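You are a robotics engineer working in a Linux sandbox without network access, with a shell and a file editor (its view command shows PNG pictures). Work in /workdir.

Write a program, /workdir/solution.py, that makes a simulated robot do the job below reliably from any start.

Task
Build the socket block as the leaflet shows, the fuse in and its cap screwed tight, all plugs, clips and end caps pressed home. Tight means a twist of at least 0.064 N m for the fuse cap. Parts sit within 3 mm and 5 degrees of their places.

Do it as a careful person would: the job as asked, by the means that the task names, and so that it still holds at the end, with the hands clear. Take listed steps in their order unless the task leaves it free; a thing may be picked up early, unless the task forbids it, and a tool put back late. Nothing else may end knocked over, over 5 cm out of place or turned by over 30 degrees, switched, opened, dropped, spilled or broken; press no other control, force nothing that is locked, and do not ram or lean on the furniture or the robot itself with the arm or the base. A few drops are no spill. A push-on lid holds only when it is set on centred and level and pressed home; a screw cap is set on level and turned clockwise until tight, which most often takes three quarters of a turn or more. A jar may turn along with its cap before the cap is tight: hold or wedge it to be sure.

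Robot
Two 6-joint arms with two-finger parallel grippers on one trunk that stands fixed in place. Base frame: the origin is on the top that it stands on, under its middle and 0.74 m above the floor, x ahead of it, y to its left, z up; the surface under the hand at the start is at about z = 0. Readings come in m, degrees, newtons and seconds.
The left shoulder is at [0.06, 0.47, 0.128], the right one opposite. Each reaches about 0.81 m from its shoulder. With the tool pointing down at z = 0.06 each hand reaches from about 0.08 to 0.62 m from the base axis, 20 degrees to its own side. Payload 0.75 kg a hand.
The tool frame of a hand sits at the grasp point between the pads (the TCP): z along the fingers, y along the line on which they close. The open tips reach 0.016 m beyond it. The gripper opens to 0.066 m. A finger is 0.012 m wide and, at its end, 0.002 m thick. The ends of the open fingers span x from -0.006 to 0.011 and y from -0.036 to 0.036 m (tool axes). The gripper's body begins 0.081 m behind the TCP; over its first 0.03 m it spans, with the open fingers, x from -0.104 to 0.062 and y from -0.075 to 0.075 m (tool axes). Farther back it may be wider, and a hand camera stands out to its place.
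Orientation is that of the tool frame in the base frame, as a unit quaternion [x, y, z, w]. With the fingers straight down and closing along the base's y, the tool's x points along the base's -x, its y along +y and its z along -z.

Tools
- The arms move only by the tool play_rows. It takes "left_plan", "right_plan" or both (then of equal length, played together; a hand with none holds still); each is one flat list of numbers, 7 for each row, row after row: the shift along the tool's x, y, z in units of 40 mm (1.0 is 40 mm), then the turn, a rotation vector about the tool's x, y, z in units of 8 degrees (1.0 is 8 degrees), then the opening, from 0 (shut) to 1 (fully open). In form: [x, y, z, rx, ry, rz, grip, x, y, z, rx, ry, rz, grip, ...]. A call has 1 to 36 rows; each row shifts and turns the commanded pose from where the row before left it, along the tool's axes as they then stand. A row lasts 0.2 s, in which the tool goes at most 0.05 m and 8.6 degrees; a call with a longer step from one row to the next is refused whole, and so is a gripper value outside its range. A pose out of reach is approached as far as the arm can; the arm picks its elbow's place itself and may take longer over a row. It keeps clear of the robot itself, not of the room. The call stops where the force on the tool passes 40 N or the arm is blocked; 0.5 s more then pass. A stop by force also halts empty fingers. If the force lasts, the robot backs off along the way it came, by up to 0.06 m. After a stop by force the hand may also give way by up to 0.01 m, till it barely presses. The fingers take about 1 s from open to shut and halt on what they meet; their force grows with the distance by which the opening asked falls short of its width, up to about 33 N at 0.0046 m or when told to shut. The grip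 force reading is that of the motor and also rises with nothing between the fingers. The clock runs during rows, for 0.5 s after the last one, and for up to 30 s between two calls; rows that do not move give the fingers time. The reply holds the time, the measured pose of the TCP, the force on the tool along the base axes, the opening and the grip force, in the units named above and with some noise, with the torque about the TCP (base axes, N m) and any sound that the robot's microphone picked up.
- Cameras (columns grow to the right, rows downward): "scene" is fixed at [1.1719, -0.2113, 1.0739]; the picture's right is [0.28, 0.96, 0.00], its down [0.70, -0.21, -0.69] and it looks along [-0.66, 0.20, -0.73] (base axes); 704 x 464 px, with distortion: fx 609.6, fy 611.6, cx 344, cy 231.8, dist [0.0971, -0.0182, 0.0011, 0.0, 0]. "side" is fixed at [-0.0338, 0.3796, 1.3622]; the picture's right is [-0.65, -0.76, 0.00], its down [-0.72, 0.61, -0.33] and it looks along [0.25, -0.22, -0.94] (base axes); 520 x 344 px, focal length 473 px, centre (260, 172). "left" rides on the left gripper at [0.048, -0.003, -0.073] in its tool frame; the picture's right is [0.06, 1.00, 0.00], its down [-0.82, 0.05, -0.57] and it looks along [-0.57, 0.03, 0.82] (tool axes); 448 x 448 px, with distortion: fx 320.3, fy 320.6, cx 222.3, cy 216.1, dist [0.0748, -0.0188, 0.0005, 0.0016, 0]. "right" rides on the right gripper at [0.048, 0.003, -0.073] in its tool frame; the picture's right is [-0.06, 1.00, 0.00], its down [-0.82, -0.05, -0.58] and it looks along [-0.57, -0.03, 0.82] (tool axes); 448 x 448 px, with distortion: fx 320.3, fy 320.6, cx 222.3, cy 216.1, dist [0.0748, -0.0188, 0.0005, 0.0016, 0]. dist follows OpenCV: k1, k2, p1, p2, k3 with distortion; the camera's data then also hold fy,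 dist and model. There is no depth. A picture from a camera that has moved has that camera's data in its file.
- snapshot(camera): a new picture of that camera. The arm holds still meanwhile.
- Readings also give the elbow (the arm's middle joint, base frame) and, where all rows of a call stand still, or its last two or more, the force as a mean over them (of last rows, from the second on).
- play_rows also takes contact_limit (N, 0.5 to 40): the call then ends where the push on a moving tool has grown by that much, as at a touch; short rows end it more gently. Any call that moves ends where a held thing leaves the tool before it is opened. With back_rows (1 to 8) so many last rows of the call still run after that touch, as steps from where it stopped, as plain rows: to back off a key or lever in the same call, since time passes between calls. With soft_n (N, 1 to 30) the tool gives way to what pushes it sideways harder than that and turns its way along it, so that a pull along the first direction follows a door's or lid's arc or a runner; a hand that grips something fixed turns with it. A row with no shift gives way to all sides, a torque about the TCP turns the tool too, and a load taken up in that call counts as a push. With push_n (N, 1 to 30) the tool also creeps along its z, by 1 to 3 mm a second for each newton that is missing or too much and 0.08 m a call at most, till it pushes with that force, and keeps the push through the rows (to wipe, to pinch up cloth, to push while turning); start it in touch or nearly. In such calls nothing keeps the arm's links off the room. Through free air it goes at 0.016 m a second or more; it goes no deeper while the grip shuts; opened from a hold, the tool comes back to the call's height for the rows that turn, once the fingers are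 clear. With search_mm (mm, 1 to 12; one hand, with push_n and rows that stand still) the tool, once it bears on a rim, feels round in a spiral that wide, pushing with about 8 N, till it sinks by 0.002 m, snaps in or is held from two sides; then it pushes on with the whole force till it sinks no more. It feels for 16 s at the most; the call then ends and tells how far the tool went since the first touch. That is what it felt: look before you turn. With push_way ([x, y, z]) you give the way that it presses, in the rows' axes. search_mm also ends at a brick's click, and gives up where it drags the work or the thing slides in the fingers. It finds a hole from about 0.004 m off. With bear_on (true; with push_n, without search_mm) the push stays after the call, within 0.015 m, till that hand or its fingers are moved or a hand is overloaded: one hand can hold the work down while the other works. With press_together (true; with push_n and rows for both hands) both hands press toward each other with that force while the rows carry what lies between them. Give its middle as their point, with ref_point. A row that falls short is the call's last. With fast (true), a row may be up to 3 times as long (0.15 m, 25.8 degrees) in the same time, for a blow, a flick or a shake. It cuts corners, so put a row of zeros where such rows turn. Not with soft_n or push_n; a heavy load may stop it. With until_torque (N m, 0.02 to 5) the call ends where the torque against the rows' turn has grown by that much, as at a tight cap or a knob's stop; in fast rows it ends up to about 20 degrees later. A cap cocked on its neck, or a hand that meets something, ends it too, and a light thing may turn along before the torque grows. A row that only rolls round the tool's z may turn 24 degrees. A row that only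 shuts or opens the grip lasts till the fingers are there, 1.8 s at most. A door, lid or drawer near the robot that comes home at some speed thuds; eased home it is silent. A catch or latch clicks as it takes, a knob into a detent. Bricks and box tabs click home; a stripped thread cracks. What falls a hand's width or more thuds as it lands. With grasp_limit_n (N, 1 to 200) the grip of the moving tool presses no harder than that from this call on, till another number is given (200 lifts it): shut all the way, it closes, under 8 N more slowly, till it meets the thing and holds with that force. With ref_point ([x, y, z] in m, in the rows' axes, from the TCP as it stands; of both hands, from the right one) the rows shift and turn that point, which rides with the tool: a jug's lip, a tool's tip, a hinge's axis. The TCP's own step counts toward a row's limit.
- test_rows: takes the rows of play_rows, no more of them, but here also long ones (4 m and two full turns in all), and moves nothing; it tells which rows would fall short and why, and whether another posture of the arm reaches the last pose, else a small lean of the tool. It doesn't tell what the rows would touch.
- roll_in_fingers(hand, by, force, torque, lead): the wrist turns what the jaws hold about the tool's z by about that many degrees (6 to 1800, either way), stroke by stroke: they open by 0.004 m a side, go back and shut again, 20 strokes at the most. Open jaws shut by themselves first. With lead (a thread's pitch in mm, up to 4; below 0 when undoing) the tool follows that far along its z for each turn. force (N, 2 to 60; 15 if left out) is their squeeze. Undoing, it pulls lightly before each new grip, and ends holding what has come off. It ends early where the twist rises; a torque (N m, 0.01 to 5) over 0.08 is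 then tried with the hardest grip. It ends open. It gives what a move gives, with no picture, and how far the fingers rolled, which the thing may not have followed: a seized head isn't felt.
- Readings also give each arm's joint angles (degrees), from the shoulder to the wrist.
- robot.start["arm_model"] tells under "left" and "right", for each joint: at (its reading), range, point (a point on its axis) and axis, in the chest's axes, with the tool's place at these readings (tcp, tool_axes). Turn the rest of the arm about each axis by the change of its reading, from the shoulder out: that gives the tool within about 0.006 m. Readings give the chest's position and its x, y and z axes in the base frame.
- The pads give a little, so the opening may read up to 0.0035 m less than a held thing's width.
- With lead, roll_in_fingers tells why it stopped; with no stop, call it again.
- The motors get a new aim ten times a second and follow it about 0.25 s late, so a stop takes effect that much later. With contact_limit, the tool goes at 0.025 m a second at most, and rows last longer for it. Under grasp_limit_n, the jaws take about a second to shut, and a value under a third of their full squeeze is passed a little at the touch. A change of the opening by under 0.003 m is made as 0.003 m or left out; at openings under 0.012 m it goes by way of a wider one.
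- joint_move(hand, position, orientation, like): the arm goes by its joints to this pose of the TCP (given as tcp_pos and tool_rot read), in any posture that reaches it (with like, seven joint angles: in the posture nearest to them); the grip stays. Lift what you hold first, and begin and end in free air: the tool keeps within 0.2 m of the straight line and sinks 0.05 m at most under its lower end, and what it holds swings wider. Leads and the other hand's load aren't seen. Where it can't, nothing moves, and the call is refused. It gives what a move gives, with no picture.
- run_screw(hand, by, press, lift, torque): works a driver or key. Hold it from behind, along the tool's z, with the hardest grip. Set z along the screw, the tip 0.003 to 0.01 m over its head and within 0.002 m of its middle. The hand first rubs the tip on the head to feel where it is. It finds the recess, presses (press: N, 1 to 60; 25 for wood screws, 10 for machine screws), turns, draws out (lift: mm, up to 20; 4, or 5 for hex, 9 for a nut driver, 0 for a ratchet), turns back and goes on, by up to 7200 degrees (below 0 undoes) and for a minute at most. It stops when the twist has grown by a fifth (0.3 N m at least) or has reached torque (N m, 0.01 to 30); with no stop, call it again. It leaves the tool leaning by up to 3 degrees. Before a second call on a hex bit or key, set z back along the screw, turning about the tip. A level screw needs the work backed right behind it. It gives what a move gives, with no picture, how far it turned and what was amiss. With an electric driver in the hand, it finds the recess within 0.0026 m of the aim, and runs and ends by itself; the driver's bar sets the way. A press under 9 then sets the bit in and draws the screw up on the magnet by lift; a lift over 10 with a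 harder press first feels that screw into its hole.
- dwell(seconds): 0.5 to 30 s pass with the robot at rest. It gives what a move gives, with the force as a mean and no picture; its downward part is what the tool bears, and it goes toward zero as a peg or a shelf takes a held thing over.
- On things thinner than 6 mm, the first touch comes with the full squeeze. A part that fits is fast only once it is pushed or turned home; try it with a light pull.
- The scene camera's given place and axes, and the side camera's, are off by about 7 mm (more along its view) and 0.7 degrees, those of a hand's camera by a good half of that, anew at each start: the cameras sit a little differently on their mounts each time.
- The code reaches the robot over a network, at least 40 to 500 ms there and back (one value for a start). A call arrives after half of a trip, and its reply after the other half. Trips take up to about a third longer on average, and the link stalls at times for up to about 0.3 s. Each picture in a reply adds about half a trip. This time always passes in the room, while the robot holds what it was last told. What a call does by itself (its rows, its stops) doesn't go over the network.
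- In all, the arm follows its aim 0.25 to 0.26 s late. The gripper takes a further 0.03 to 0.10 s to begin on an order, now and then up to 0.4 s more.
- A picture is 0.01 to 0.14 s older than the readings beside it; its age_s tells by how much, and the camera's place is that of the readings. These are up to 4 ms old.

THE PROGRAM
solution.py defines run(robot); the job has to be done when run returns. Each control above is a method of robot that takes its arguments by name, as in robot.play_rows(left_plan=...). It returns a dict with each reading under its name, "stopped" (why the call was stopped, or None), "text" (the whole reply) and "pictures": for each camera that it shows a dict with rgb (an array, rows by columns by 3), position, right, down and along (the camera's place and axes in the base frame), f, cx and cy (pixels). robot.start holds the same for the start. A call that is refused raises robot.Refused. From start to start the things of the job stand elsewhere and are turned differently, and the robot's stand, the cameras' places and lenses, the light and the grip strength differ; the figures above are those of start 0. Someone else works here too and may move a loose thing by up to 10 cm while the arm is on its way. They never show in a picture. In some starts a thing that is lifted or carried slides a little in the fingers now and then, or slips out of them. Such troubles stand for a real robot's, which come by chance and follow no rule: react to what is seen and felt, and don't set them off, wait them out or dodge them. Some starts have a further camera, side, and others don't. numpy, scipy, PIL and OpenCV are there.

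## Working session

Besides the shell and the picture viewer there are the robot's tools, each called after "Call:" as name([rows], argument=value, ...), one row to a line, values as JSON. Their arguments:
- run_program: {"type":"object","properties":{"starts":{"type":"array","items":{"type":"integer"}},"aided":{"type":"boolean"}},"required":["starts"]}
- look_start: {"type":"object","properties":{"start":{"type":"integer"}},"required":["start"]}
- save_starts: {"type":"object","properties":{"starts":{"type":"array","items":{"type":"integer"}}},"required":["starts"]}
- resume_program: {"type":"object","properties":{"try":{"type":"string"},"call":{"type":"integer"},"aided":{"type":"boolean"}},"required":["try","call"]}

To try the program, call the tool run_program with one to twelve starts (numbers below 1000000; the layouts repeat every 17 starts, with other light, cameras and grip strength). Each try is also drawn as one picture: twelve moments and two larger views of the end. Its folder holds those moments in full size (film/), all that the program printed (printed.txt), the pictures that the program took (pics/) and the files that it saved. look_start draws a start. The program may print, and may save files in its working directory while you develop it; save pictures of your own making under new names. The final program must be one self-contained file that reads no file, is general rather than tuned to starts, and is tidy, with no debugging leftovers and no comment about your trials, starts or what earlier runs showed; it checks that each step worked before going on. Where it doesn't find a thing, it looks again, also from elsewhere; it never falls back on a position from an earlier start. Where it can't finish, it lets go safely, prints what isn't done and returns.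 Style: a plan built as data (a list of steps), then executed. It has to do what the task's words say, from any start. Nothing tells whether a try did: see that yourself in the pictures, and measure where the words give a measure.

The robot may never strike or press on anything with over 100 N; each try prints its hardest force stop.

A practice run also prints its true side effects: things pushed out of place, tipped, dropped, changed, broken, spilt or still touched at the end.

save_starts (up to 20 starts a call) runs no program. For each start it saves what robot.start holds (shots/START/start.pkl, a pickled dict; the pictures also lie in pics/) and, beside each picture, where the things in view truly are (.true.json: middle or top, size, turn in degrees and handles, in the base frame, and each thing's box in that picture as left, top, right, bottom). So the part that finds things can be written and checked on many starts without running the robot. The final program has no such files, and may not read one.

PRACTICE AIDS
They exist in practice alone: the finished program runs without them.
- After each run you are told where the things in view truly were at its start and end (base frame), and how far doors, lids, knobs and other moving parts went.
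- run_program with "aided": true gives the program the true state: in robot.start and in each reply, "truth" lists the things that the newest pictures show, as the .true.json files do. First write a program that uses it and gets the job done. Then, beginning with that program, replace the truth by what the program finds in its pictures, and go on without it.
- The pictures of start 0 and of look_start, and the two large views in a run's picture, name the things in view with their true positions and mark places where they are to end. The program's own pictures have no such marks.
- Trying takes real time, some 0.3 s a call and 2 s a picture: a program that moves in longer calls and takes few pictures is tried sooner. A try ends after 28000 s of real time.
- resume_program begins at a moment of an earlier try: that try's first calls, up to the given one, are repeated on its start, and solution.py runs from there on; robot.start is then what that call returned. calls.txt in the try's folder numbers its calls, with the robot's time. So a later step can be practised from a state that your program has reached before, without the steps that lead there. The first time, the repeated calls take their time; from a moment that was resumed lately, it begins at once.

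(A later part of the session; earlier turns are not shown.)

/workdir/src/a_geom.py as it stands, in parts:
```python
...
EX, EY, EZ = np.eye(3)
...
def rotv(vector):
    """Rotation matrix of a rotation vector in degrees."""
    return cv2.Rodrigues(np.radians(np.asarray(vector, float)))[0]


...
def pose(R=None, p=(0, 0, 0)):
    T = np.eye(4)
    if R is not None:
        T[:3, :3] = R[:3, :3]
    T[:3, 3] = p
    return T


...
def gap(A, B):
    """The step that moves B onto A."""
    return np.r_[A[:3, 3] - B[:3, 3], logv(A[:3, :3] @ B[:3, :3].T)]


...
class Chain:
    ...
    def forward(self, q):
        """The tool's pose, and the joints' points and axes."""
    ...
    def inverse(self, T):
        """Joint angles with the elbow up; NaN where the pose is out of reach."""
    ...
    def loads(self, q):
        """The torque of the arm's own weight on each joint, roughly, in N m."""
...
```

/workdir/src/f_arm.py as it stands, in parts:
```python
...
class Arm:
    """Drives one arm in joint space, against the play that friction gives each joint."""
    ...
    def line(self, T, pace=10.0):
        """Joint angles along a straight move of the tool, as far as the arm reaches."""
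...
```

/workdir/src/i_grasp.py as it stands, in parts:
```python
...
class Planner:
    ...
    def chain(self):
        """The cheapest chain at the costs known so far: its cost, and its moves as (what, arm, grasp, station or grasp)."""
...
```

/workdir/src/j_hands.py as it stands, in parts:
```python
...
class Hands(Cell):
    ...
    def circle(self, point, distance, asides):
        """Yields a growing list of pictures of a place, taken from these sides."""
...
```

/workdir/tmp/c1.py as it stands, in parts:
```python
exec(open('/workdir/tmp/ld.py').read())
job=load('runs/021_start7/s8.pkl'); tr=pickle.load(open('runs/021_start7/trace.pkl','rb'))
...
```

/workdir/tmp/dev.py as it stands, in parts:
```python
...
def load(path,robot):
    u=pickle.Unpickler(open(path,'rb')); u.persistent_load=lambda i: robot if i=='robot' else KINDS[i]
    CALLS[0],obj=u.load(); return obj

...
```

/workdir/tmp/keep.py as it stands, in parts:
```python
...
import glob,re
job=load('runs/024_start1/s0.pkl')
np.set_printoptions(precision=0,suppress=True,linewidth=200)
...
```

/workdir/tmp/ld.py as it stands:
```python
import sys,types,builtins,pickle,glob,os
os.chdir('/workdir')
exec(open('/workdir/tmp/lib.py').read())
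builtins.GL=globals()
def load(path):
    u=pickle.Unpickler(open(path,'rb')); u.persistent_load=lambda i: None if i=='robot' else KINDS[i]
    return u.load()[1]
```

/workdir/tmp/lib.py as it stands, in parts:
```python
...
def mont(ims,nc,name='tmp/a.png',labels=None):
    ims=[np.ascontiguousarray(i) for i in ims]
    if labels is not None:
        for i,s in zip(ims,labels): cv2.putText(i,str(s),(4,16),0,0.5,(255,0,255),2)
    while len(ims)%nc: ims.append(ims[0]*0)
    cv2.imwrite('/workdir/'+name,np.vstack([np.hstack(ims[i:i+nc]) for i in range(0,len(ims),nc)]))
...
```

```bash
cd /workdir; cat > tmp/tr2.py <<'E'
import pickle,sys,numpy as np
np.set_printoptions(precision=2,suppress=True,linewidth=200)
T=pickle.load(open(f'/workdir/runs/{sys.argv[1]}/trace.pkl','rb')); a,b=int(sys.argv[2]),int(sys.argv[3])
last={}
for r in T:
    if a<=r['call']<=b and 'goal' in r: print(r['call'],r['hand'][0],'q',r['q'][:3],'dq',(r['q']-last.get(r['hand'],r['q']))[:3],'goal-q',(r['goal']-r['q'])[:3],'cmd-q',(r['cmd']-r['q'])[:3],'way',r['way'][:3].round(0),'F',r['F'],'' if r['force'] is None else 'f')
    last[r['hand']]=r['q']
E
python3 tmp/tr2.py 024_start6 1176 1181;  python3 tmp/tr2.py 024_start6 1193 1198; python3 tmp/tr2.py 024_start6 1212 1221; python3 tmp/tr2.py 024_start6 1252 1260;python3 tmp/tr2.py 024_start6 1306 1311; python3 tmp/tr2.py 024_start6 1316 1324
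```

```text
1176 l q [  3.62 -94.05 123.03] dq [-1.91  2.16  5.74] goal-q [-0.12 -1.49 -0.22] cmd-q [-0.49 -1.26 -1.09] way [-1.  1.  1.] F [3.7, -0.3, 2.6] 
1178 l q [  3.52 -90.09 126.11] dq [-0.1   3.96  3.08] goal-q [-0.04 -1.1   0.41] cmd-q [-0.23 -1.09 -0.48] way [1. 1. 1.] F [0.6, 1.0, 4.4] 
1179 l q [  3.59 -90.63 126.78] dq [ 0.08 -0.54  0.67] goal-q [-0.11 -0.56 -0.26] cmd-q [-0.47 -2.37 -0.81] way [-0. -1.  1.] F [8.5, 1.5, -0.3] 
1180 l q [  3.47 -90.7  126.78] dq [-0.12 -0.07 -0.  ] goal-q [ 0.01 -0.49 -0.26] cmd-q [-0.48 -2.34 -1.79] way [-1. -1. -1.] F [-0.9, 0.7, -6.2] 
1181 l q [  3.86 -89.68 127.66] dq [0.39 1.02 0.88] goal-q [-0.39 -1.02 -0.88] cmd-q [-0.39 -0.66 -0.88] way [0. 0. 0.] F [1.7, -1.2, 5.0] f
1193 l q [ 19.45 -91.1  122.23] dq [13.47  5.12  5.06] goal-q [ 0.48 -1.53 -0.  ] cmd-q [ 0.05 -1.48 -0.8 ] way [1. 1. 1.] F [3.1, -0.6, 3.6] 
1195 l q [ 18.25 -87.33 125.15] dq [-1.2   3.77  2.92] goal-q [-0.14 -1.63  0.45] cmd-q [-0.49 -1.67 -0.29] way [-1.  1.  1.] F [1.2, 2.5, 4.7] 
1196 l q [ 17.93 -87.88 125.64] dq [-0.32 -0.55  0.49] goal-q [ 0.18 -1.09 -0.04] cmd-q [-0.25 -2.92 -0.43] way [-1. -1.  1.] F [7.5, 3.9, -1.5] 
1197 l q [ 18.21 -87.96 125.62] dq [ 0.28 -0.08 -0.02] goal-q [-0.1  -1.01 -0.02] cmd-q [-0.13 -2.9  -1.02] way [ 1. -1. -0.] F [3.5, 0.4, -3.4] 
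1198 l q [ 18.45 -86.1  126.09] dq [0.24 1.85 0.47] goal-q [-0.24 -1.85 -0.47] cmd-q [-0.24 -1.53 -0.47] way [0. 0. 0.] F [1.0, 1.0, 4.5] f
1212 l q [  2.15 -89.8  126.3 ] dq [-0.16  4.17  3.39] goal-q [ 0.1  -1.54  0.33] cmd-q [-0.57 -1.44 -0.4 ] way [-1.  1.  1.] F [1.1, 0.5, 4.7] 
1213 l q [  2.2  -90.38 126.93] dq [ 0.05 -0.58  0.63] goal-q [ 0.05 -0.95 -0.3 ] cmd-q [-0.44 -2.85 -0.75] way [ 1. -1.  1.] F [8.6, 1.3, -1.6] 
1214 l q [  2.53 -90.47 126.21] dq [ 0.33 -0.09 -0.71] goal-q [-0.27 -0.86  0.42] cmd-q [-0.74 -2.81 -1.32] way [ 0. -1. -1.] F [0.3, -1.2, -7.2] 
1215 l q [  2.36 -90.62 126.94] dq [-0.17 -0.15  0.73] goal-q [-0.1  -0.71 -0.32] cmd-q [-0.79 -2.72 -0.63] way [-1. -1.  1.] F [8.2, 0.3, -0.8] 
1216 l q [  2.28 -90.63 126.5 ] dq [-0.07 -0.   -0.44] goal-q [-0.03 -0.71  0.13] cmd-q [-0.74 -2.76 -1.4 ] way [-1. -1. -1.] F [-1.3, 1.1, -6.0] 
1217 l q [  2.11 -90.63 126.88] dq [-0.17 -0.    0.38] goal-q [ 0.14 -0.71 -0.25] cmd-q [-0.51 -2.8  -0.61] way [-0. -1.  1.] F [8.3, 0.4, -0.1] 
1218 l q [  2.27 -86.59 128.43] dq [0.15 4.03 1.55] goal-q [-0.03 -1.88  0.13] cmd-q [-0.49 -1.62 -0.35] way [1. 1. 1.] F [1.5, -0.6, 5.0] 
1219 l q [  2.32 -87.29 128.61] dq [ 0.06 -0.7   0.18] goal-q [-0.08 -1.18 -0.05] cmd-q [-0.61 -3.28 -0.39] way [-0. -1.  1.] F [8.8, 0.3, -3.1] 
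1220 l q [  2.26 -87.55 128.65] dq [-0.06 -0.26  0.05] goal-q [-0.02 -0.92 -0.09] cmd-q [-0.61 -3.08 -1.14] way [-1. -1. -0.] F [1.6, 1.0, -5.6] 
1221 l q [  2.3  -87.73 128.62] dq [ 0.04 -0.19 -0.03] goal-q [-0.06 -0.73 -0.07] cmd-q [-0.6  -2.95 -1.33] way [-0. -1. -1.] F [-0.4, -0.3, -7.0] 
1252 l q [-69.57 -73.51  81.03] dq [-47.96  14.73  -0.2 ] goal-q [ 0.04 -0.44 -1.38] cmd-q [-0.37  0.33 -3.2 ] way [-1.  1. -1.] F [-3.4, 9.2, -4.0] 
1254 l q [-68.33 -68.79  77.91] dq [ 1.24  4.73 -3.11] goal-q [ 0.25 -0.05 -1.32] cmd-q [ 0.    0.36 -3.19] way [ 1.  1. -1.] F [-4.5, 11.2, -2.0] 
1255 l q [-68.16 -68.68  77.22] dq [ 0.17  0.1  -0.69] goal-q [ 0.08 -0.15 -0.62] cmd-q [ 0.02 -1.61 -2.56] way [ 1. -0. -1.] F [0.0, -2.0, -3.2] 
1256 l q [-68.08 -69.3   77.2 ] dq [ 0.08 -0.62 -0.02] goal-q [-0.    0.46 -0.6 ] cmd-q [-0.03 -1.84 -2.58] way [ 1. -1. -1.] F [0.3, -2.7, -4.1] 
1257 l q [-66.93 -64.34  74.34] dq [ 1.14  4.96 -2.86] goal-q [ 0.19 -0.03 -0.99] cmd-q [ 0.19  0.52 -3.  ] way [ 1.  1. -1.] F [-6.2, 7.2, 0.4] 
1258 l q [-66.86 -64.29  74.11] dq [ 0.07  0.06 -0.23] goal-q [ 0.11 -0.09 -0.76] cmd-q [ 0.24 -1.18 -2.83] way [ 1. -0. -1.] F [-1.2, -1.9, -2.3] 
1259 l q [-66.74 -64.41  74.1 ] dq [ 0.12 -0.13 -0.01] goal-q [-0.01  0.04 -0.74] cmd-q [ 0.19 -1.74 -2.84] way [ 1. -1. -1.] F [-0.1, -3.8, -3.1] 
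1260 l q [-66.68 -64.41  73.92] dq [ 0.06  0.   -0.18] goal-q [-0.06  0.04 -0.56] cmd-q [ 0.02 -0.29 -2.66] way [-0.  0. -1.] F [-4.1, 7.6, -4.3] 
1306 l q [-52.02 -66.62  62.94] dq [-29.96  21.69 -17.64] goal-q [-0.32 -0.35 -0.98] cmd-q [-0.65  0.14 -3.08] way [-1.  1. -1.] F [-5.0, 6.9, -2.8] 
1308 l q [-53.19 -63.16  62.2 ] dq [-1.18  3.46 -0.74] goal-q [-0.08  0.19 -1.13] cmd-q [-0.61  0.39 -3.23] way [-1.  1. -1.] F [-7.9, 11.2, -3.9] 
1309 l q [-53.22 -63.09  62.09] dq [-0.02  0.07 -0.11] goal-q [-0.06  0.12 -1.02] cmd-q [-0.58  0.48 -3.12] way [-1.  1. -1.] F [-7.0, 10.8, -3.6] 
1310 l q [-53.24 -63.02  61.93] dq [-0.02  0.08 -0.16] goal-q [-0.03  0.05 -0.86] cmd-q [-0.54  0.5  -2.96] way [-0.  1. -1.] F [-6.9, 11.4, -3.5] 
1311 l q [-53.18 -63.17  62.92] dq [ 0.05 -0.15  0.98] goal-q [-0.05  0.15 -0.98] cmd-q [-0.05 -0.34 -0.98] way [0. 0. 0.] F [5.8, -8.7, 12.9] f
1316 l q [-69.51 -73.05  79.23] dq [-48.18  15.13  -2.99] goal-q [ 0.21 -0.71 -0.64] cmd-q [-0.53  0.15 -2.49] way [-1.  1. -1.] F [-3.6, 8.5, -3.0] 
1318 l q [-67.98 -68.75  76.51] dq [ 1.52  4.31 -2.72] goal-q [ 0.35 -0.12 -0.71] cmd-q [-0.09  0.19 -2.73] way [ 1.  1. -1.] F [-4.5, 10.4, -2.7] 
1319 l q [-67.48 -69.03  76.23] dq [ 0.51 -0.28 -0.28] goal-q [-0.16  0.16 -0.43] cmd-q [-0.35 -1.86 -2.49] way [ 1. -1. -1.] F [-0.9, 0.2, -5.8] 
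1320 l q [-67.6  -68.87  76.27] dq [-0.12  0.16  0.03] goal-q [-0.04  0.   -0.46] cmd-q [-0.46  0.37 -2.55] way [-1.  1. -1.] F [-1.8, 4.4, 1.0] 
1321 l q [-66.54 -64.29  73.57] dq [ 1.06  4.58 -2.69] goal-q [ 0.21 -0.13 -0.98] cmd-q [-0.07  0.19 -3.08] way [ 1.  1. -1.] F [-5.5, 10.0, -3.7] 
1322 l q [-66.35 -64.47  73.46] dq [ 0.19 -0.18 -0.11] goal-q [ 0.01  0.05 -0.86] cmd-q [-0.11 -1.98 -2.96] way [ 1. -1. -1.] F [-0.1, -0.3, -6.4] 
1323 l q [-66.34 -64.46  73.33] dq [ 0.01  0.01 -0.13] goal-q [ 0.    0.04 -0.74] cmd-q [-0.18 -0.3  -2.84] way [ 0.  0. -1.] F [-2.3, 4.7, -1.4] 
1324 l q [-66.1  -64.49  74.6 ] dq [ 0.23 -0.03  1.27] goal-q [-0.23  0.03 -1.27] cmd-q [-0.23 -0.44 -1.27] way [0. 0. 0.] F [3.9, -11.2, 9.5] f
```

```bash
cd /workdir; cat > tmp/sag.py <<'E'
exec(open('/workdir/tmp/ld.py').read())
job=load('runs/024_start1/s0.pkl')
def feats(ch,q):
    T,p,d=ch.forward(q)
    out=[]
    for j in (1,2,4):
        lev=lambda c: (np.cross(c-p[:,j],-EZ)*d[:,j]).sum(-1)/300
        out.append({1:[lev(p[:,2]),lev(p[:,4])-lev(p[:,2]),lev(T[:,:3,3])-lev(p[:,4])],2:[lev(p[:,4]),lev(T[:,:3,3])-lev(p[:,4])],4:[lev(T[:,:3,3])]}[j])
    return out
for s in (1,2,4,6,9,12,14,15):
    T=pickle.load(open(f'runs/024_start{s}/trace.pkl','rb'))
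    for arm in job.arms:
        R=[];last=None
        for r in T:
            if r['hand']!=arm.hand: continue
            if last is not None and 'goal' in r and r['force'] is None and not r['stopped'] and 'cmd' in r and not np.isnan(r['cmd']).any(): R.append((r['q'],r['cmd']-r['q'],r['way'],r['q']-last,r['goal']-r['q']))
            last=r['q']
        q,off,way,dq,err=(np.array(c) for c in zip(*R))
        F=feats(arm.chain,q); L=arm.chain.loads(q)
        txt=''
        for j,f in zip((1,2,4),F):
            m=(abs(way[:,j])>0.99)&(dq[:,j]*way[:,j]>1.5)
            A=np.c_[np.ones(len(q)),np.array(f).T,way[:,j],way[:,j]*abs(L[:,j])][m]; y=off[m,j]
            w=np.ones(len(y))
            for _ in range(5):
                x=np.linalg.lstsq(A*w[:,None],y*w,rcond=None)[0]; r=y-A@x; w=1/np.sqrt(1+(r/0.3)**2)
            txt+=f' | j{j} {x} res {np.std(r):.2f} now {np.sqrt(np.mean(err[m,j]**2)):.2f}'
        print(s,arm.hand[0],re.sub(' +',' ',txt))
E
OMP_NUM_THREADS=1 python3 tmp/sag.py
```

```text
1 l  | j1 [ 1.6 -0.99 -2.35 -0.24 0.69 0.04] res 0.65 now 0.38 | j2 [-0.96 0.86 -0.22 0.37 -0.02] res 0.69 now 0.64 | j4 [ 0.07 -0.19 0.24 0.12] res 0.44 now 0.43
1 r  | j1 [ 1.37 -0.48 -2.1 -0.13 0.4 0.1 ] res 0.67 now 0.50 | j2 [-0.81 0.77 0.18 1.01 -0.15] res 0.64 now 0.66 | j4 [-0.18 -1.2 0.26 -0.71] res 0.43 now 0.51
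2 l  | j1 [ 0.49 -0.8 -1.14 0.19 0.61 0.07] res 0.39 now 0.33 | j2 [-1.6 1.85 -0.93 0.66 -0.05] res 0.60 now 0.44 | j4 [-0.26 0.01 0.28 -0.12] res 0.40 now 0.34
2 r  | j1 [ 2.39 -1.02 -2.21 -0.44 0.6 0.08] res 0.70 now 0.26 | j2 [-2.06 2.09 0.15 1.99 -0.42] res 0.59 now 0.33 | j4 [-0.11 0.07 0.25 0.72] res 0.44 now 0.29
4 l  | j1 [ 0.75 -1.19 -1.36 -0.14 0.66 0.05] res 0.47 now 0.39 | j2 [ 0.57 -0.78 -0.15 -0.09 0.14] res 0.60 now 0.63 | j4 [-0.13 -0.74 0.15 0.57] res 0.41 now 0.39
4 r  | j1 [-0.49 -1.21 -0.05 -0.54 0.57 0.09] res 0.48 now 0.38 | j2 [-1.31 0.91 -0.23 0.8 -0.06] res 0.82 now 0.58 | j4 [ 0.07 -0.4 0.28 -0.18] res 0.44 now 0.38
6 l  | j1 [-4.02 -1.4 3.62 0.37 0.6 0.07] res 0.46 now 0.57 | j2 [-0.03 -0.82 -3.03 0.49 0.01] res 0.95 now 0.89 | j4 [ 0.57 2.26 0.29 -0.32] res 0.82 now 0.62
6 r  | j1 [-1.14 -1.18 0.54 -0.55 0.44 0.1 ] res 0.35 now 0.34 | j2 [ 0.35 -1. -0.44 0.68 -0.05] res 0.50 now 0.46 | j4 [ 0.28 0.07 0.3 -0.1 ] res 0.36 now 0.32
9 l  | j1 [ 3.2 -1.13 -3.58 -0.02 0.8 0.04] res 0.44 now 0.43 | j2 [-2.88 3.52 0.27 4.63 -1.19] res 1.02 now 0.67 | j4 [-0.36 -0.57 0.19 0.93] res 0.82 now 0.52
9 r  | j1 [ 0.48 -1.15 -0.53 -0.03 0.41 0.09] res 0.32 now 0.28 | j2 [ 0.18 -0.17 0.64 1.79 -0.43] res 0.58 now 0.57 | j4 [ 0.11 -0.86 0.26 -0.71] res 0.43 now 0.40
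12 l  | j1 [ 0.89 -0.97 -1.59 -0.12 0.46 0.09] res 0.35 now 0.28 | j2 [-0.06 -0.2 -0.49 0.76 -0.1 ] res 0.48 now 0.36 | j4 [ 0.03 -0.45 0.19 0.51] res 0.43 now 0.31
12 r  | j1 [-0.36 -0.82 -0.37 -0.27 0.32 0.11] res 0.47 now 0.35 | j2 [-1.72 1.52 0.07 1.61 -0.33] res 0.73 now 0.51 | j4 [-0.09 0.03 0.27 -0.15] res 0.48 now 0.39
14 l  | j1 [ 2.56 -1.32 -2.29 0.17 0.51 0.1 ] res 0.40 now 0.25 | j2 [-1.33 1.5 0.41 1.19 -0.2 ] res 0.53 now 0.40 | j4 [-0.17 -0.75 0.22 -0.21] res 0.42 now 0.33
14 r  | j1 [ 0.98 -1.11 -0.7 0.05 0.55 0.08] res 0.21 now 0.23 | j2 [ 0.3 -0.4 -0.04 1.16 -0.21] res 0.43 now 0.37 | j4 [ 0.07 -0.52 0.24 -0.09] res 0.32 now 0.30
15 l  | j1 [-0.9 -0.92 0.87 0.29 0.45 0.1 ] res 0.36 now 0.26 | j2 [-0.18 0.14 -0.79 0.88 -0.12] res 0.61 now 0.47 | j4 [-0.06 0.54 0.22 0.31] res 0.43 now 0.32
15 r  | j1 [ 1.74 -1.22 -1.41 0.16 0.39 0.09] res 0.25 now 0.23 | j2 [-0.49 0.22 -0.05 0.71 -0.06] res 0.39 now 0.36 | j4 [ 0.13 -0.39 0.26 0.04] res 0.32 now 0.27
```

```bash
cd /workdir; for s in 1 2 4 9 12 14 15 6; do echo == $s; grep -a -B5 "did not get" runs/024_start$s/log.txt | grep -aE "BLOCKED|at grasp|closed|STOPPED.*force|hand over|before grasp" | sed -E 's/ +/ /g; s/\[ /[/g' | cut -c1-120 | grep -vE "^\[(10[4-9][0-9]|11[0-2][0-9])\].*(clip|right)" | head -12; done
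```

```text
== 1
[404] before grasp red outlet [-0.54 0.28 -0.06 0.06 0.72 -0.21] <fill 0.76 edges 0.47/159 q 1.70 lead 0> <cam 0.96/26 U
[407] BLOCKED left [0.71 -1.09 4.87 -0.46 -0.2 0.07] [0.0, -0.9, -5.5]
[408] at grasp red outlet [0.92 -0.48 -16.24 -0.35 0.03 0.07] sweep 7.0 width 66.0
[417] before grasp red outlet [0.13 0.24 1.15 -0.56 0.87 0.13] <fill 0.84 edges 0.84/176 q 2.52 lead 0> <cam 0.94/188 ok
[420] BLOCKED left [1.1 -0.37 3.58 -0.31 -0.47 0.1 ] [-0.2, -2.6, -4.9]
[421] at grasp red outlet [1.45 0.82 -16.43 -0.23 -0.4 0.1 ] sweep 7.0 width 56.0
== 2
[1919] before grasp phone charger [-0.49 0.16 0.33 -0.6 -0.08 0.11] <fill 0.79 edges 0.77/64 q 2.34 lead 0> <cam 0.98/53
[1924] STOPPED left stopped in row 1 (left hand): the force on the tool passed its limit at 47 N (the readings are from 
[1924] BLOCKED left [-4.26 -0.25 -8.19 0.44 0.58 -0.45] [-0.2, 1.1, 6.1]
[1925] at grasp phone charger [-4.36 -0.25 -8.29 0.44 0.58 -0.46] sweep 7.0 width 46.1
== 4
[195] before grasp white outlet [-0.09 0.03 -0.07 -0.06 0.28 -0.12] <fill 0.84 edges 0.92/165 q 2.68 lead 0> <cam 0.98/7
[201] STOPPED left stopped in row 1 (left hand): the force on the tool passed its limit at 41 N (the readings are from a
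[201] BLOCKED left [-4.92 1.19 -17.69 0.68 2.27 -0.3 ] [1.3, 0.1, 2.7]
[202] at grasp white outlet [-4.02 0.89 -18.18 0.58 2.15 -0.3 ] sweep 7.0 width 66.0
[1653] hand over teal stick [-1.58 0.33 -0.35 -0.07 0.18 0.03] share 0.85 of 46 <cam 0.94/251 ok 0.9> [0.85, 0.47, 0.85,
[1659] at grasp teal stick [-0.07 0.15 6.81 -0.34 -0.02 0.23] sweep 4.5 width 24.1
== 9
[460] before grasp red outlet [-0.23 0.16 -0.08 0.76 1.29 -0.07] <fill 0.81 edges 0.79/186 q 2.39 lead 0> <cam 0.92/180 
[466] at grasp red outlet [1.48 -1.4 3.43 -0.39 -0.32 -0.07] sweep 7.0 width 56.0
[1340] hand over phone charger [-0.5 1.16 0.17 -0.15 -0.43 -0.17] share 0.86 of 44 <cam 0.93/93 ok 1.0> [0.87, 0.87, 0.6
[1343] BLOCKED left [-0.81 -0.08 -6.67 0.29 0.56 0.14] [6.1, -8.0, 1.6]
[1344] at grasp phone charger [3.07 -14.03 -30.38 0.17 0.71 0.18] sweep 4.5 width 38.8
[1431] hand over phone charger [1.17 -0.61 -1.19 0.26 0.3 0.05] share 0.92 of 48 <cam 0.86/210 ok 2.6> [0.92, 0.77, 0.92
[1435] BLOCKED left [0.63 -0.12 3.31 -0.33 -0.12 0.08] [0.4, -0.9, -5.7]
[1436] at grasp phone charger [1.26 -0.46 8.17 -0.66 -0.47 0. ] sweep 4.5 width 41.2
== 12
[774] before grasp fuse cap [-0.2 -0.25 0.03 0.03 0.21 -0.02] <fill 0.70 edges 0.88/49 q 2.47 lead 0> <cam 0.92/44 ok 1.
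[779] BLOCKED right [1.92 0.1 2.59 0.01 -0.26 0.03] [15.9, 3.6, -2.2]
[780] at grasp fuse cap [3.21 0.72 4.5 -0.1 -0.36 0.02] sweep 7.0 width 36.0
[837] hand over fuse cap [0.33 -0.21 -0.37 0.15 -0.18 0.06] share 0.50 of 61 <cam 0.00/0 UNTRUSTED 0.0> [0.5, 0.48, 0.34
[840] BLOCKED right [6.39 -3.05 -2.01 -0.66 -0.54 -1.31] [-5.4, 7.1, 6.2]
[841] at grasp fuse cap [15.32 6.24 5.79 -0.49 -0.67 -1.43] sweep 4.5 width 30.0
[1152] BLOCKED left [-1.91 -0.4 -4.37 0.05 -0.06 -0.06] [1.0, 1.0, 5.3]
[1153] at grasp outlet tester [-1.6 -0.41 -4.26 -0.07 -0.07 -0.05] sweep 7.0 width 50.0
== 14
== 15
[219] before grasp white outlet [-0.43 0.52 0.55 1.27 0.15 0.26] <fill 0.81 edges 0.77/183 q 2.36 lead 0> <cam 0.68/323 
[223] BLOCKED right [0.31 2.09 2.38 0.45 -0.13 0.03] [-3.3, -8.4, -3.5]
[224] at grasp white outlet [0.15 2.42 -18.02 0.45 -0.13 0.03] sweep 7.0 width 56.4
[1418] before grasp plug timer [0.04 0.29 -0.03 -0.34 -0.03 -0.17] <fill 0.69 edges 0.73/121 q 2.15 lead 0> <cam 0.76/32
[1423] at grasp plug timer [-1.68 -1.71 -3.1 -0.5 0.57 -0.02] sweep 7.0 width 55.8
== 6
[56] BLOCKED left [0.67 -1.76 -36.6 -0.14 0.07 0.12] [0.6, 1.0, 3.9]
[57] at grasp end cap [1.14 -2.05 -52.69 -0.45 -0.2 0.13] sweep 4.199999999999999 width 66.1
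[69] BLOCKED left [0.85 -1.22 -35.25 -0.19 -0.45 0.12] [0.5, 0.8, 4.7]
[70] at grasp end cap [1.75 -1.33 -51.63 -0.48 -0.84 0.12] sweep 4.199999999999999 width 66.1
[85] BLOCKED left [-3.52 -1.44 -17.76 -0.27 -0.08 0.21] [0.2, -0.8, 2.7]
[86] at grasp end cap [-3.61 -1.44 -17.56 -0.27 -0.08 0.21] sweep 4.199999999999999 width 66.1
[98] BLOCKED left [-0.61 -0.62 -5.95 -0.16 -0.41 0.3 ] [1.9, -0.8, 3.6]
[99] at grasp end cap [-4.4 -2.05 -20.5 -0.16 -0.41 0.3 ] sweep 4.199999999999999 width 66.1
[1177] before grasp outlet tester [-0.04 0. 0.21 -0.02 0.34 0.08] <fill 0.70 edges 0.89/111 q 2.47 lead 0> <cam 0.88/227
[1180] BLOCKED left [0.36 -0.77 3.17 -0.22 -0.2 -0.04] [-0.9, 0.7, -6.2]
[1181] at grasp outlet tester [1.16 -1.95 -8.88 -0.09 -0.3 0.03] sweep 7.0 width 49.6
[1194] before grasp outlet tester [0.06 -0.01 0.22 -0.19 0.34 -0.14] <fill 0.80 edges 0.87/109 q 2.53 lead 0> <cam 0.88/
```

```bash
cd /workdir; cat > tmp/sag2.py <<'E'
exec(open('/workdir/tmp/ld.py').read())
from scipy.optimize import least_squares
job=load('runs/024_start1/s0.pkl')
for s in (1,6,9,14,4):
    T=pickle.load(open(f'runs/024_start{s}/trace.pkl','rb'))
    for arm in job.arms:
        segs=[[]];last=None
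        for r in T:
            if r['stopped'] or ('cmd' in r and np.abs(r['cmd']-r['q']).max()<1e-6):
                if segs[-1]: segs.append([])
            if r['hand']!=arm.hand: continue
            if last is not None and 'goal' in r and r['force'] is None and not r['stopped'] and 'cmd' in r and not np.isnan(r['cmd']).any(): segs[-1].append((r['q'],r['cmd'],r['way'],r['q']-last,r['call']))
            last=r['q']
        for R in segs:
            if len(R)<50: continue
            q,cmd,way,dq,call=(np.array(c) for c in zip(*R))
            ch=arm.chain; L=ch.loads(q); C=ch.forward(cmd)[0]
            m=(abs(way)>0.99)&(dq*way>1.0)
            def res(x,useA):
                A=pose(rotv(x[3:6]),x[:3]) if useA else np.eye(4)
                c=ch.inverse(A@C)
                off=(c-q+180)%360-180
                mod=way*x[6:12]
                mod[:,1]+=x[12]*L[:,1]+way[:,1]*abs(L[:,1])*x[15]+(0 if useA else x[16]); mod[:,2]+=x[13]*L[:,2]+(0 if useA else x[17]); mod[:,4]+=x[14]*L[:,4]
                return np.nan_to_num((off-mod)*m)
            out=''
            for useA in (0,1):
                f=least_squares(lambda x:np.r_[res(x,useA).ravel(),1e-3*x],np.zeros(18),loss='soft_l1',f_scale=0.2)
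                r=res(f.x,useA); out+=f' rms {np.sqrt((r**2).sum(0)/m.sum(0))}'
            print(s,arm.hand[0],call[0],call[-1],re.sub(' +',' ',out+f' A {f.x[:6]} play {f.x[6:12]} sag {f.x[12:16]}'))
E
OMP_NUM_THREADS=1 python3 tmp/sag2.py
```

```text
1 l 4 1039  rms [0.47 0.31 0.58 0.42 0.48 0.44] rms [0.3 0.29 0.56 0.15 0.42 0.28] A [ 0.2 -3.21 4.23 -0.8 -0.78 -0.12] play [0.17 0.67 0.32 0.15 0.18 0.24] sag [-0.19 -0.08 0.03 0.06]
1 l 1160 2053  rms [0.2 0.38 0.76 0.3 0.41 0.57] rms [0.18 0.36 0.71 0.3 0.38 0.51] A [ 1.41 -0.62 0.24 -0.11 -0.14 -0.14] play [0.17 0.94 0.3 0.18 0.23 0.31] sag [-0.18 -0.14 -0.55 0.01]
1 l 2058 2323  rms [0.14 0.24 0.58 0.24 0.4 0.24] rms [0.12 0.21 0.47 0.18 0.34 0.22] A [ 0.69 0.06 -1.01 0.17 -0.01 -0.07] play [0.12 1.01 0.35 0.07 0.16 0.23] sag [-0.17 -0.09 -1.08 0. ]
1 r 25 1045  rms [0.32 0.36 0.62 0.49 0.39 0.42] rms [0.18 0.29 0.49 0.2 0.31 0.27] A [ 2.49 2.37 6.87 0.91 -0.72 0.11] play [0.16 0.55 0.52 0.22 0.25 0.27] sag [-0.18 -0.18 -0.64 0.07]
1 r 1127 2027  rms [0.44 0.57 0.68 0.39 0.57 0.96] rms [0.29 0.44 0.59 0.33 0.45 0.55] A [-0.3 -3.02 1.74 0.08 0.11 0.54] play [0.19 0.6 0.44 0.16 0.2 0.27] sag [-0.19 -0.09 -0.21 0.06]
6 l 554 1965  rms [0.31 0.58 0.75 0.49 1.35 0.78] rms [0.22 0.3 0.7 0.33 0.57 0.44] A [ 1.85 1.68 -6.56 -0.23 -0.25 -0.36] play [0.13 0.27 0.46 0.17 0.16 0.2 ] sag [-0.15 -0.24 0.03 0.11]
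6 l 2038 2369  rms [0.12 0.25 0.42 0.2 0.42 0.21] rms [0.11 0.25 0.42 0.2 0.38 0.19] A [ 0.4 -0.7 -1.82 0.08 0.16 -0.07] play [0.14 0.63 0.4 0.22 0.21 0.31] sag [-0.15 -0.11 -0.03 0.05]
6 r 361 518  rms [0.27 0.14 0.32 0.15 0.27 0.23] rms [0.14 0.15 0.3 0.17 0.25 0.18] A [-1.52 -0.08 -2.16 -0.25 0.24 0.02] play [0.21 0.29 0.6 0.22 0.27 0.25] sag [-0.16 -0.06 -0.36 0.12]
6 r 591 1952  rms [0.19 0.26 0.46 0.42 0.42 0.5 ] rms [0.17 0.23 0.43 0.29 0.31 0.29] A [ 0.95 1.28 -1.84 0.05 -0.03 -0.14] play [0.15 0.48 0.47 0.14 0.23 0.17] sag [-0.17 -0.15 0.02 0.09]
6 r 2064 2382  rms [0.11 0.31 0.6 0.25 0.59 0.22] rms [0.1 0.29 0.54 0.26 0.39 0.21] A [-1.01 -2.86 -3.4 -0.24 -0.03 0.16] play [0.14 0.83 0.47 0.17 0.25 0.18] sag [-0.2 -0.04 -0.94 0.03]
9 l 4 1715  rms [0.21 0.44 1. 0.55 1.03 0.53] rms [0.17 0.39 1.01 0.45 0.84 0.39] A [-0.08 -0.57 6.09 -0.48 -0.26 -0.19] play [0.09 0.62 0.25 0.18 0.21 0.2 ] sag [-0.21 0.06 -1.42 0.07]
9 r 25 1704  rms [0.31 0.27 0.58 0.56 0.44 0.32] rms [0.21 0.23 0.39 0.28 0.35 0.29] A [ 0.87 4.32 4.83 0.85 -0.61 0.1 ] play [0.11 0.45 0.41 0.19 0.22 0.22] sag [-0.17 -0.08 -0.35 0.08]
14 l 4 1952  rms [0.36 0.4 0.51 0.68 0.44 0.54] rms [0.21 0.4 0.41 0.25 0.37 0.32] A [ 3.93 -4.27 7.38 -1. -1.05 0.26] play [0.16 0.87 0.5 0.22 0.18 0.25] sag [-0.22 -0.07 -1.04 0.05]
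14 r 25 1969  rms [0.22 0.21 0.43 0.45 0.32 0.31] rms [0.14 0.19 0.35 0.26 0.28 0.23] A [ 2.68 2.64 4.98 0.87 -0.98 0.16] play [0.13 0.54 0.45 0.18 0.18 0.26] sag [-0.17 -0.12 -0.64 0.08]
4 l 4 200  rms [0.27 0.35 0.67 0.46 0.46 0.36] rms [0.18 0.32 0.58 0.11 0.4 0.26] A [ 2.6 -3.95 7.4 -0.96 -0.62 0.08] play [0.12 0.49 0.55 0.12 0.29 0.13] sag [-0.18 -0.14 -0.5 0.07]
4 l 203 946  rms [0.24 0.36 0.6 0.22 0.44 0.33] rms [0.2 0.36 0.53 0.21 0.39 0.25] A [ 0.79 -2.48 -0.39 -0.01 0.2 0.19] play [0.19 0.54 0.53 0.24 0.25 0.27] sag [-0.17 -0.11 -0.43 0.06]
4 l 958 1794  rms [0.19 0.3 0.55 0.39 0.44 0.31] rms [0.18 0.29 0.54 0.3 0.41 0.29] A [ 0.57 1.61 0.17 0.1 -0.17 -0.09] play [0.17 0.64 0.37 0.21 0.14 0.26] sag [-0.18 -0.12 -1.24 0.05]
4 r 236 883  rms [0.21 0.3 0.5 0.35 0.34 0.34] rms [0.2 0.3 0.5 0.32 0.34 0.33] A [-0.77 -0.8 -1.61 -0.14 0.26 0.21] play [0.1 0.53 0.5 0.32 0.29 0.12] sag [-0.17 -0.07 0.21 0.1 ]
4 r 956 1823  rms [0.26 0.37 0.66 0.44 0.48 0.53] rms [0.25 0.38 0.65 0.33 0.42 0.36] A [-0.68 -0.09 -1.03 -0.09 0.05 -0.27] play [0.14 0.67 0.54 0.17 0.23 0.21] sag [-0.2 -0.09 -0.48 0.06]
```

```bash
cd /workdir; cat > tmp/sag3.py <<'E'
exec(open('/workdir/tmp/ld.py').read())
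job=load('runs/024_start1/s0.pkl')
def scat(x,y,c,label):
    im=np.full((200,260,3),255,np.uint8); lo,hi=x.min(),x.max()
    cv2.line(im,(0,100),(260,100),(200,200,200))
    for a,b,k in zip(x,y,c): cv2.circle(im,(int(5+250*(a-lo)/(hi-lo+1e-9)),int(100-b*25)),1,(0,0,255) if k>0 else (255,0,0),-1)
    cv2.putText(im,f'{label} {lo:.0f}..{hi:.0f}',(4,12),0,0.4,(0,0,0)); cv2.rectangle(im,(0,0),(259,199),(0,0,0)); return im
ims=[]
for s,h,a,b in ((9,0,4,1715),(6,0,554,1965)):
    T=pickle.load(open(f'runs/024_start{s}/trace.pkl','rb')); arm=job.arms[h]; R=[];last=None
    for r in T:
        if r['hand']!=arm.hand: continue
        if a<=r['call']<=b and last is not None and 'goal' in r and r['force'] is None and not r['stopped'] and 'cmd' in r and not np.isnan(r['cmd']).any(): R.append((r['q'],r['cmd'],r['way'],r['q']-last,r['call']))
        last=r['q']
    q,cmd,way,dq,call=(np.array(c) for c in zip(*R))
    m=(abs(way)>0.99)&(dq*way>1.0)
    for j in (2,4):
        k=m[:,j]; y=(cmd-q-way*Arm.PLAY)[k,j]
        for n in range(6): ims.append(scat(q[k,n],y,way[k,j],f's{s} j{j} vs q{n}'))
        ims.append(scat(call[k],y,way[k,j],'call'))
mont(ims,7)
E
OMP_NUM_THREADS=1 python3 tmp/sag3.py
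```

```text
(no output)
```

View /workdir/tmp/a.png

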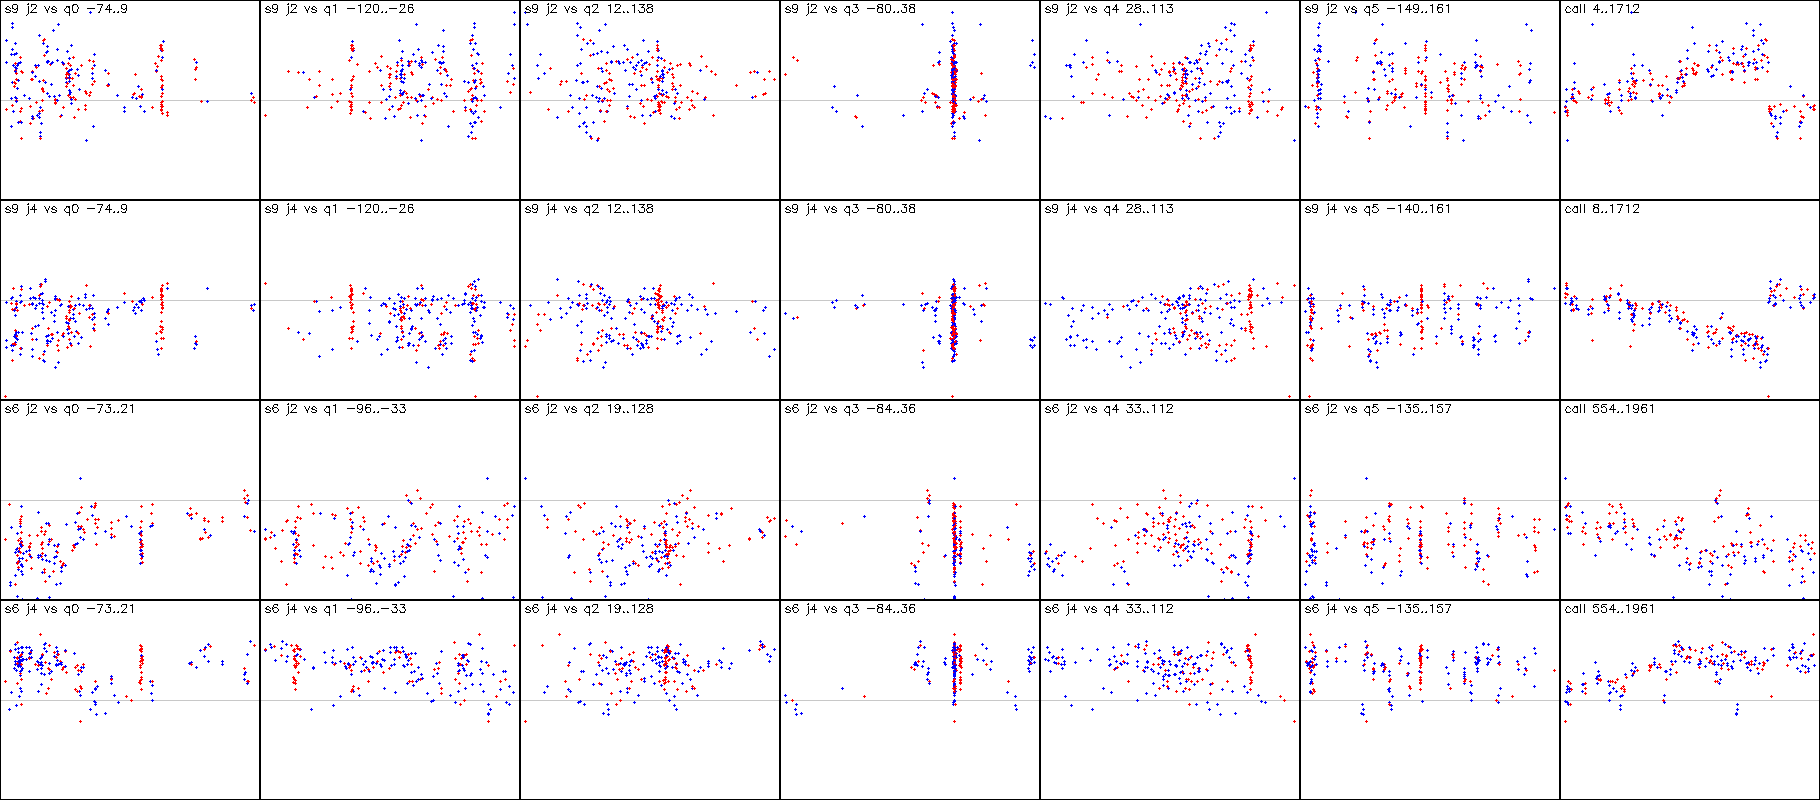

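```bash
cd /workdir; cat > tmp/sag4.py <<'E'
exec(open('/workdir/tmp/ld.py').read())
job=load('runs/024_start1/s0.pkl')
ims=[]
for s,h in ((9,0),(6,0),(1,0),(14,0)):
    T=pickle.load(open(f'runs/024_start{s}/trace.pkl','rb')); arm=job.arms[h]; R=[];last=None; marks=[]
    for r in T:
        if r['hand']!=arm.hand: continue
        if 'cmd' not in r or r['stopped']: marks.append(r['call'])
        if last is not None and 'goal' in r and r['force'] is None and not r['stopped'] and 'cmd' in r and not np.isnan(r['cmd']).any(): R.append((r['q'],r['cmd'],r['way'],r['q']-last,r['call']))
        last=r['q']
    q,cmd,way,dq,call=(np.array(c) for c in zip(*R))
    L=arm.chain.loads(q)
    rest=cmd-(Arm.SAG+Arm.SAG_PER_LOAD*L+way*(Arm.PLAY+Arm.PLAY_PER_LOAD*abs(L)))
    m=((abs(way)>0.99)&(dq*way>0.5))[:,[1,2]].all(1)
    e=np.array([gap(a,b) for a,b in zip(arm.chain.forward(rest)[0],arm.chain.forward(q)[0])])
    im=np.full((220,1700,3),255,np.uint8); cv2.line(im,(0,110),(1700,110),(180,180,180))
    for c in marks: cv2.line(im,(int(c*0.7),0),(int(c*0.7),220),(220,220,220))
    for c,v in zip(call[m],e[m]):
        for k,col in enumerate(((0,0,255),(0,160,0),(255,0,0))): cv2.circle(im,(int(c*0.7),int(110-v[k]*5)),2 if k==2 else 1,col,-1)
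    for c in range(0,2400,200): cv2.putText(im,str(c),(int(c*0.7),215),0,0.4,(0,0,0))
    ims.append(im)
mont(ims,1)
E
OMP_NUM_THREADS=1 python3 tmp/sag4.py
```

```text
(no output)
```

View /workdir/tmp/a.png

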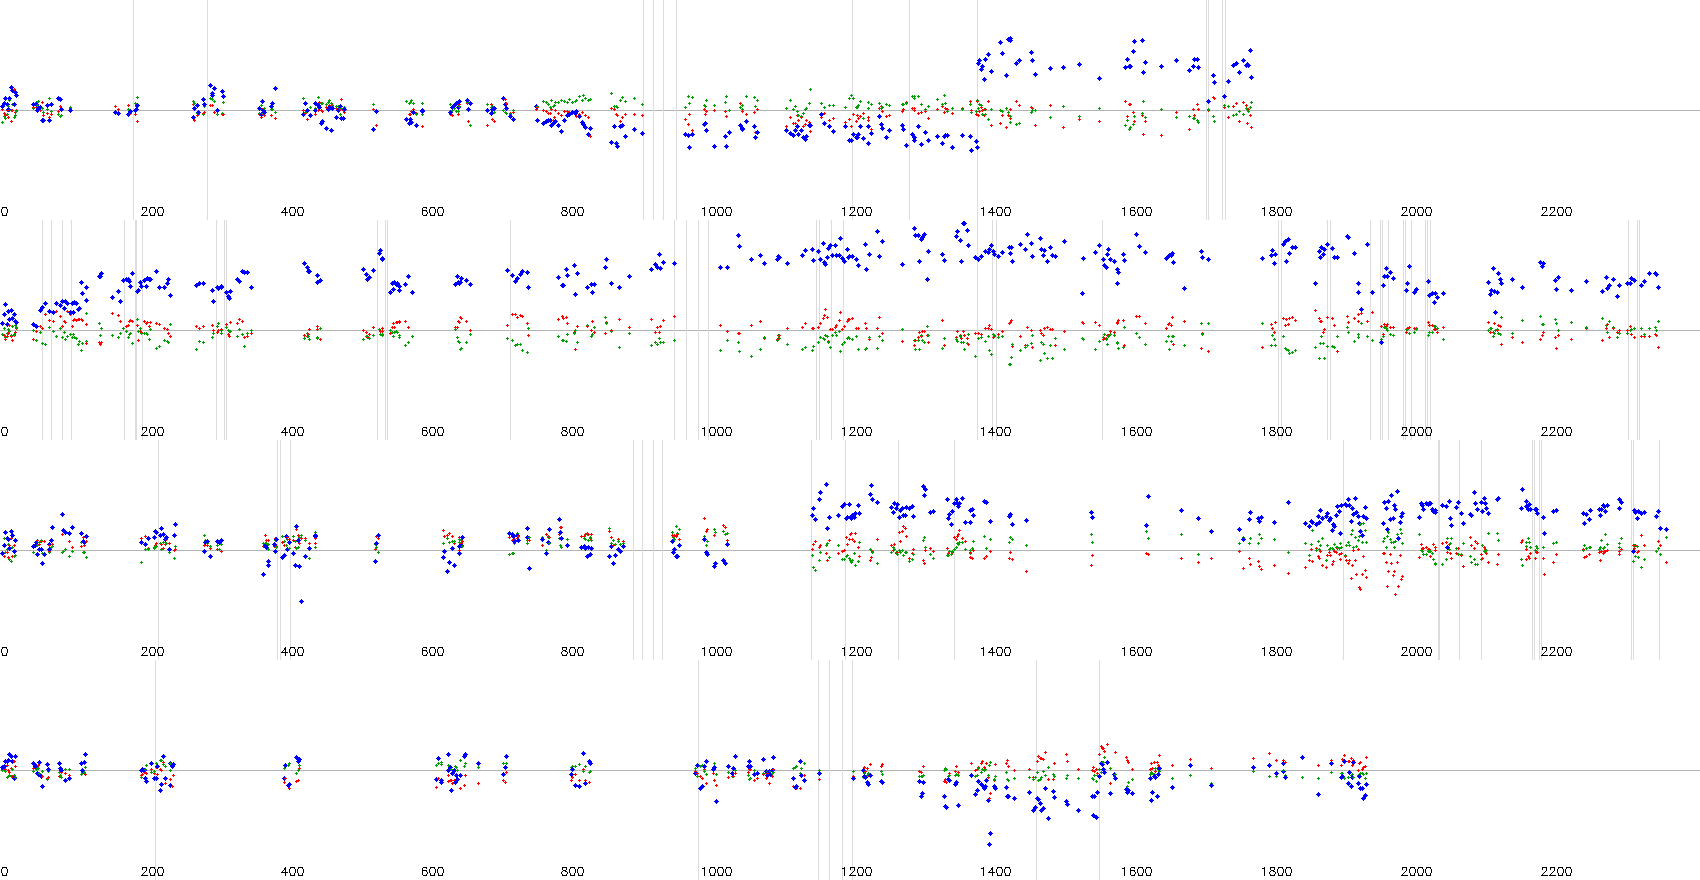

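```bash
cd /workdir; cat > tmp/sag5.py <<'E'
exec(open('/workdir/tmp/ld.py').read())
job=load('runs/024_start1/s0.pkl')
R=[]
for d in sorted(glob.glob('runs/02[0-4]_start*')):
    try: T=pickle.load(open(d+'/trace.pkl','rb')); C=open(d+'/calls.txt').read()
    except Exception: continue
    for arm in job.arms:
        last=None; since=1e9; prev=None
        for r in T:
            if r['stopped'] or ('cmd' in r and np.abs(r['cmd']-r['q']).max()<1e-6): since=1e9; stop=True
            if r['hand']!=arm.hand: continue
            if 'cmd' not in r and not r['stopped'] and prev is not None and np.abs(r['q']-prev['q']).max()<3: since=0
            since+=1
            if since<120 and last is not None and 'goal' in r and r['force'] is None and not r['stopped'] and 'cmd' in r and not np.isnan(r['cmd']).any():
                R.append((r['q'],r['cmd']-r['q'],r['way'],r['q']-last,arm.chain.loads(r['q']),hash(d+arm.hand)%1000))
            last=r['q']; prev=r
q,off,way,dq,L,run=(np.array(c) for c in zip(*R)); print(len(q),len(set(run)))
for j in range(6):
  for lo,hi in ((0.15,1.0),(1.0,6),(6,999)):
    m=(abs(way[:,j])>0.99)&(dq[:,j]*way[:,j]>lo)&(dq[:,j]*way[:,j]<hi)
    A=np.c_[np.ones(len(q)),L[:,j],way[:,j],way[:,j]*abs(L[:,j])*(j in (1,))][m]; y=off[m,j]; w=np.ones(len(y))
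    for _ in range(8):
        x=np.linalg.lstsq(A*w[:,None],y*w,rcond=1e-3)[0]; r=y-A@x; w=1/np.sqrt(1+(r/0.2)**2)
    print(j,(lo,hi),m.sum(),x,'res',np.std(r).round(2),'med',np.median(abs(r)).round(2),'L',np.percentile(L[m,j],(5,50,95)))
E
OMP_NUM_THREADS=1 python3 tmp/sag5.py
```

```text
2521 20
0 (0.15, 1.0) 320 [0.03 0.   0.17 0.  ] res 0.17 med 0.1 L [0. 0. 0.]
0 (1.0, 6) 537 [0.01 0.   0.12 0.  ] res 0.16 med 0.09 L [0. 0. 0.]
0 (6, 999) 562 [0.01 0.   0.16 0.  ] res 0.2 med 0.11 L [0. 0. 0.]
1 (0.15, 1.0) 468 [-0.14 -0.16  0.48  0.09] res 0.31 med 0.17 L [4.17 7.43 8.97]
1 (1.0, 6) 685 [-0.03 -0.19  0.57  0.06] res 0.29 med 0.18 L [2.34 6.93 8.64]
1 (6, 999) 656 [-0.16 -0.17  0.46  0.09] res 0.32 med 0.18 L [2.32 5.72 8.44]
2 (0.15, 1.0) 537 [ 0.09 -0.12  0.46  0.  ] res 0.49 med 0.28 L [3.17 3.61 4.04]
2 (1.0, 6) 715 [ 0.76 -0.31  0.39  0.  ] res 0.54 med 0.31 L [2.98 3.6  4.06]
2 (6, 999) 755 [-0.12 -0.07  0.46  0.  ] res 0.64 med 0.32 L [3.33 3.64 3.86]
3 (0.15, 1.0) 757 [ 0.01 -0.36  0.05  0.  ] res 0.21 med 0.11 L [-0.09  0.01  0.11]
3 (1.0, 6) 303 [ 0.   -0.58  0.08  0.  ] res 0.21 med 0.13 L [-0.16  0.    0.15]
3 (6, 999) 306 [ 0.02 -0.72  0.18  0.  ] res 0.24 med 0.12 L [-0.34  0.    0.43]
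4 (0.15, 1.0) 565 [-0.02 -0.29  0.18  0.  ] res 0.4 med 0.24 L [-0.03 -0.    0.27]
4 (1.0, 6) 620 [-0.02 -0.58  0.23  0.  ] res 0.48 med 0.29 L [-0.1  -0.    0.36]
4 (6, 999) 809 [ 0.05 -0.48  0.22  0.  ] res 0.46 med 0.27 L [-0.11 -0.    0.31]
5 (0.15, 1.0) 490 [0.04 0.   0.18 0.  ] res 0.3 med 0.17 L [0. 0. 0.]
5 (1.0, 6) 104 [0.01 0.   0.19 0.  ] res 0.36 med 0.23 L [0. 0. 0.]
5 (6, 999) 1071 [-0.03  0.    0.22  0.  ] res 0.3 med 0.18 L [0. 0. 0.]
```

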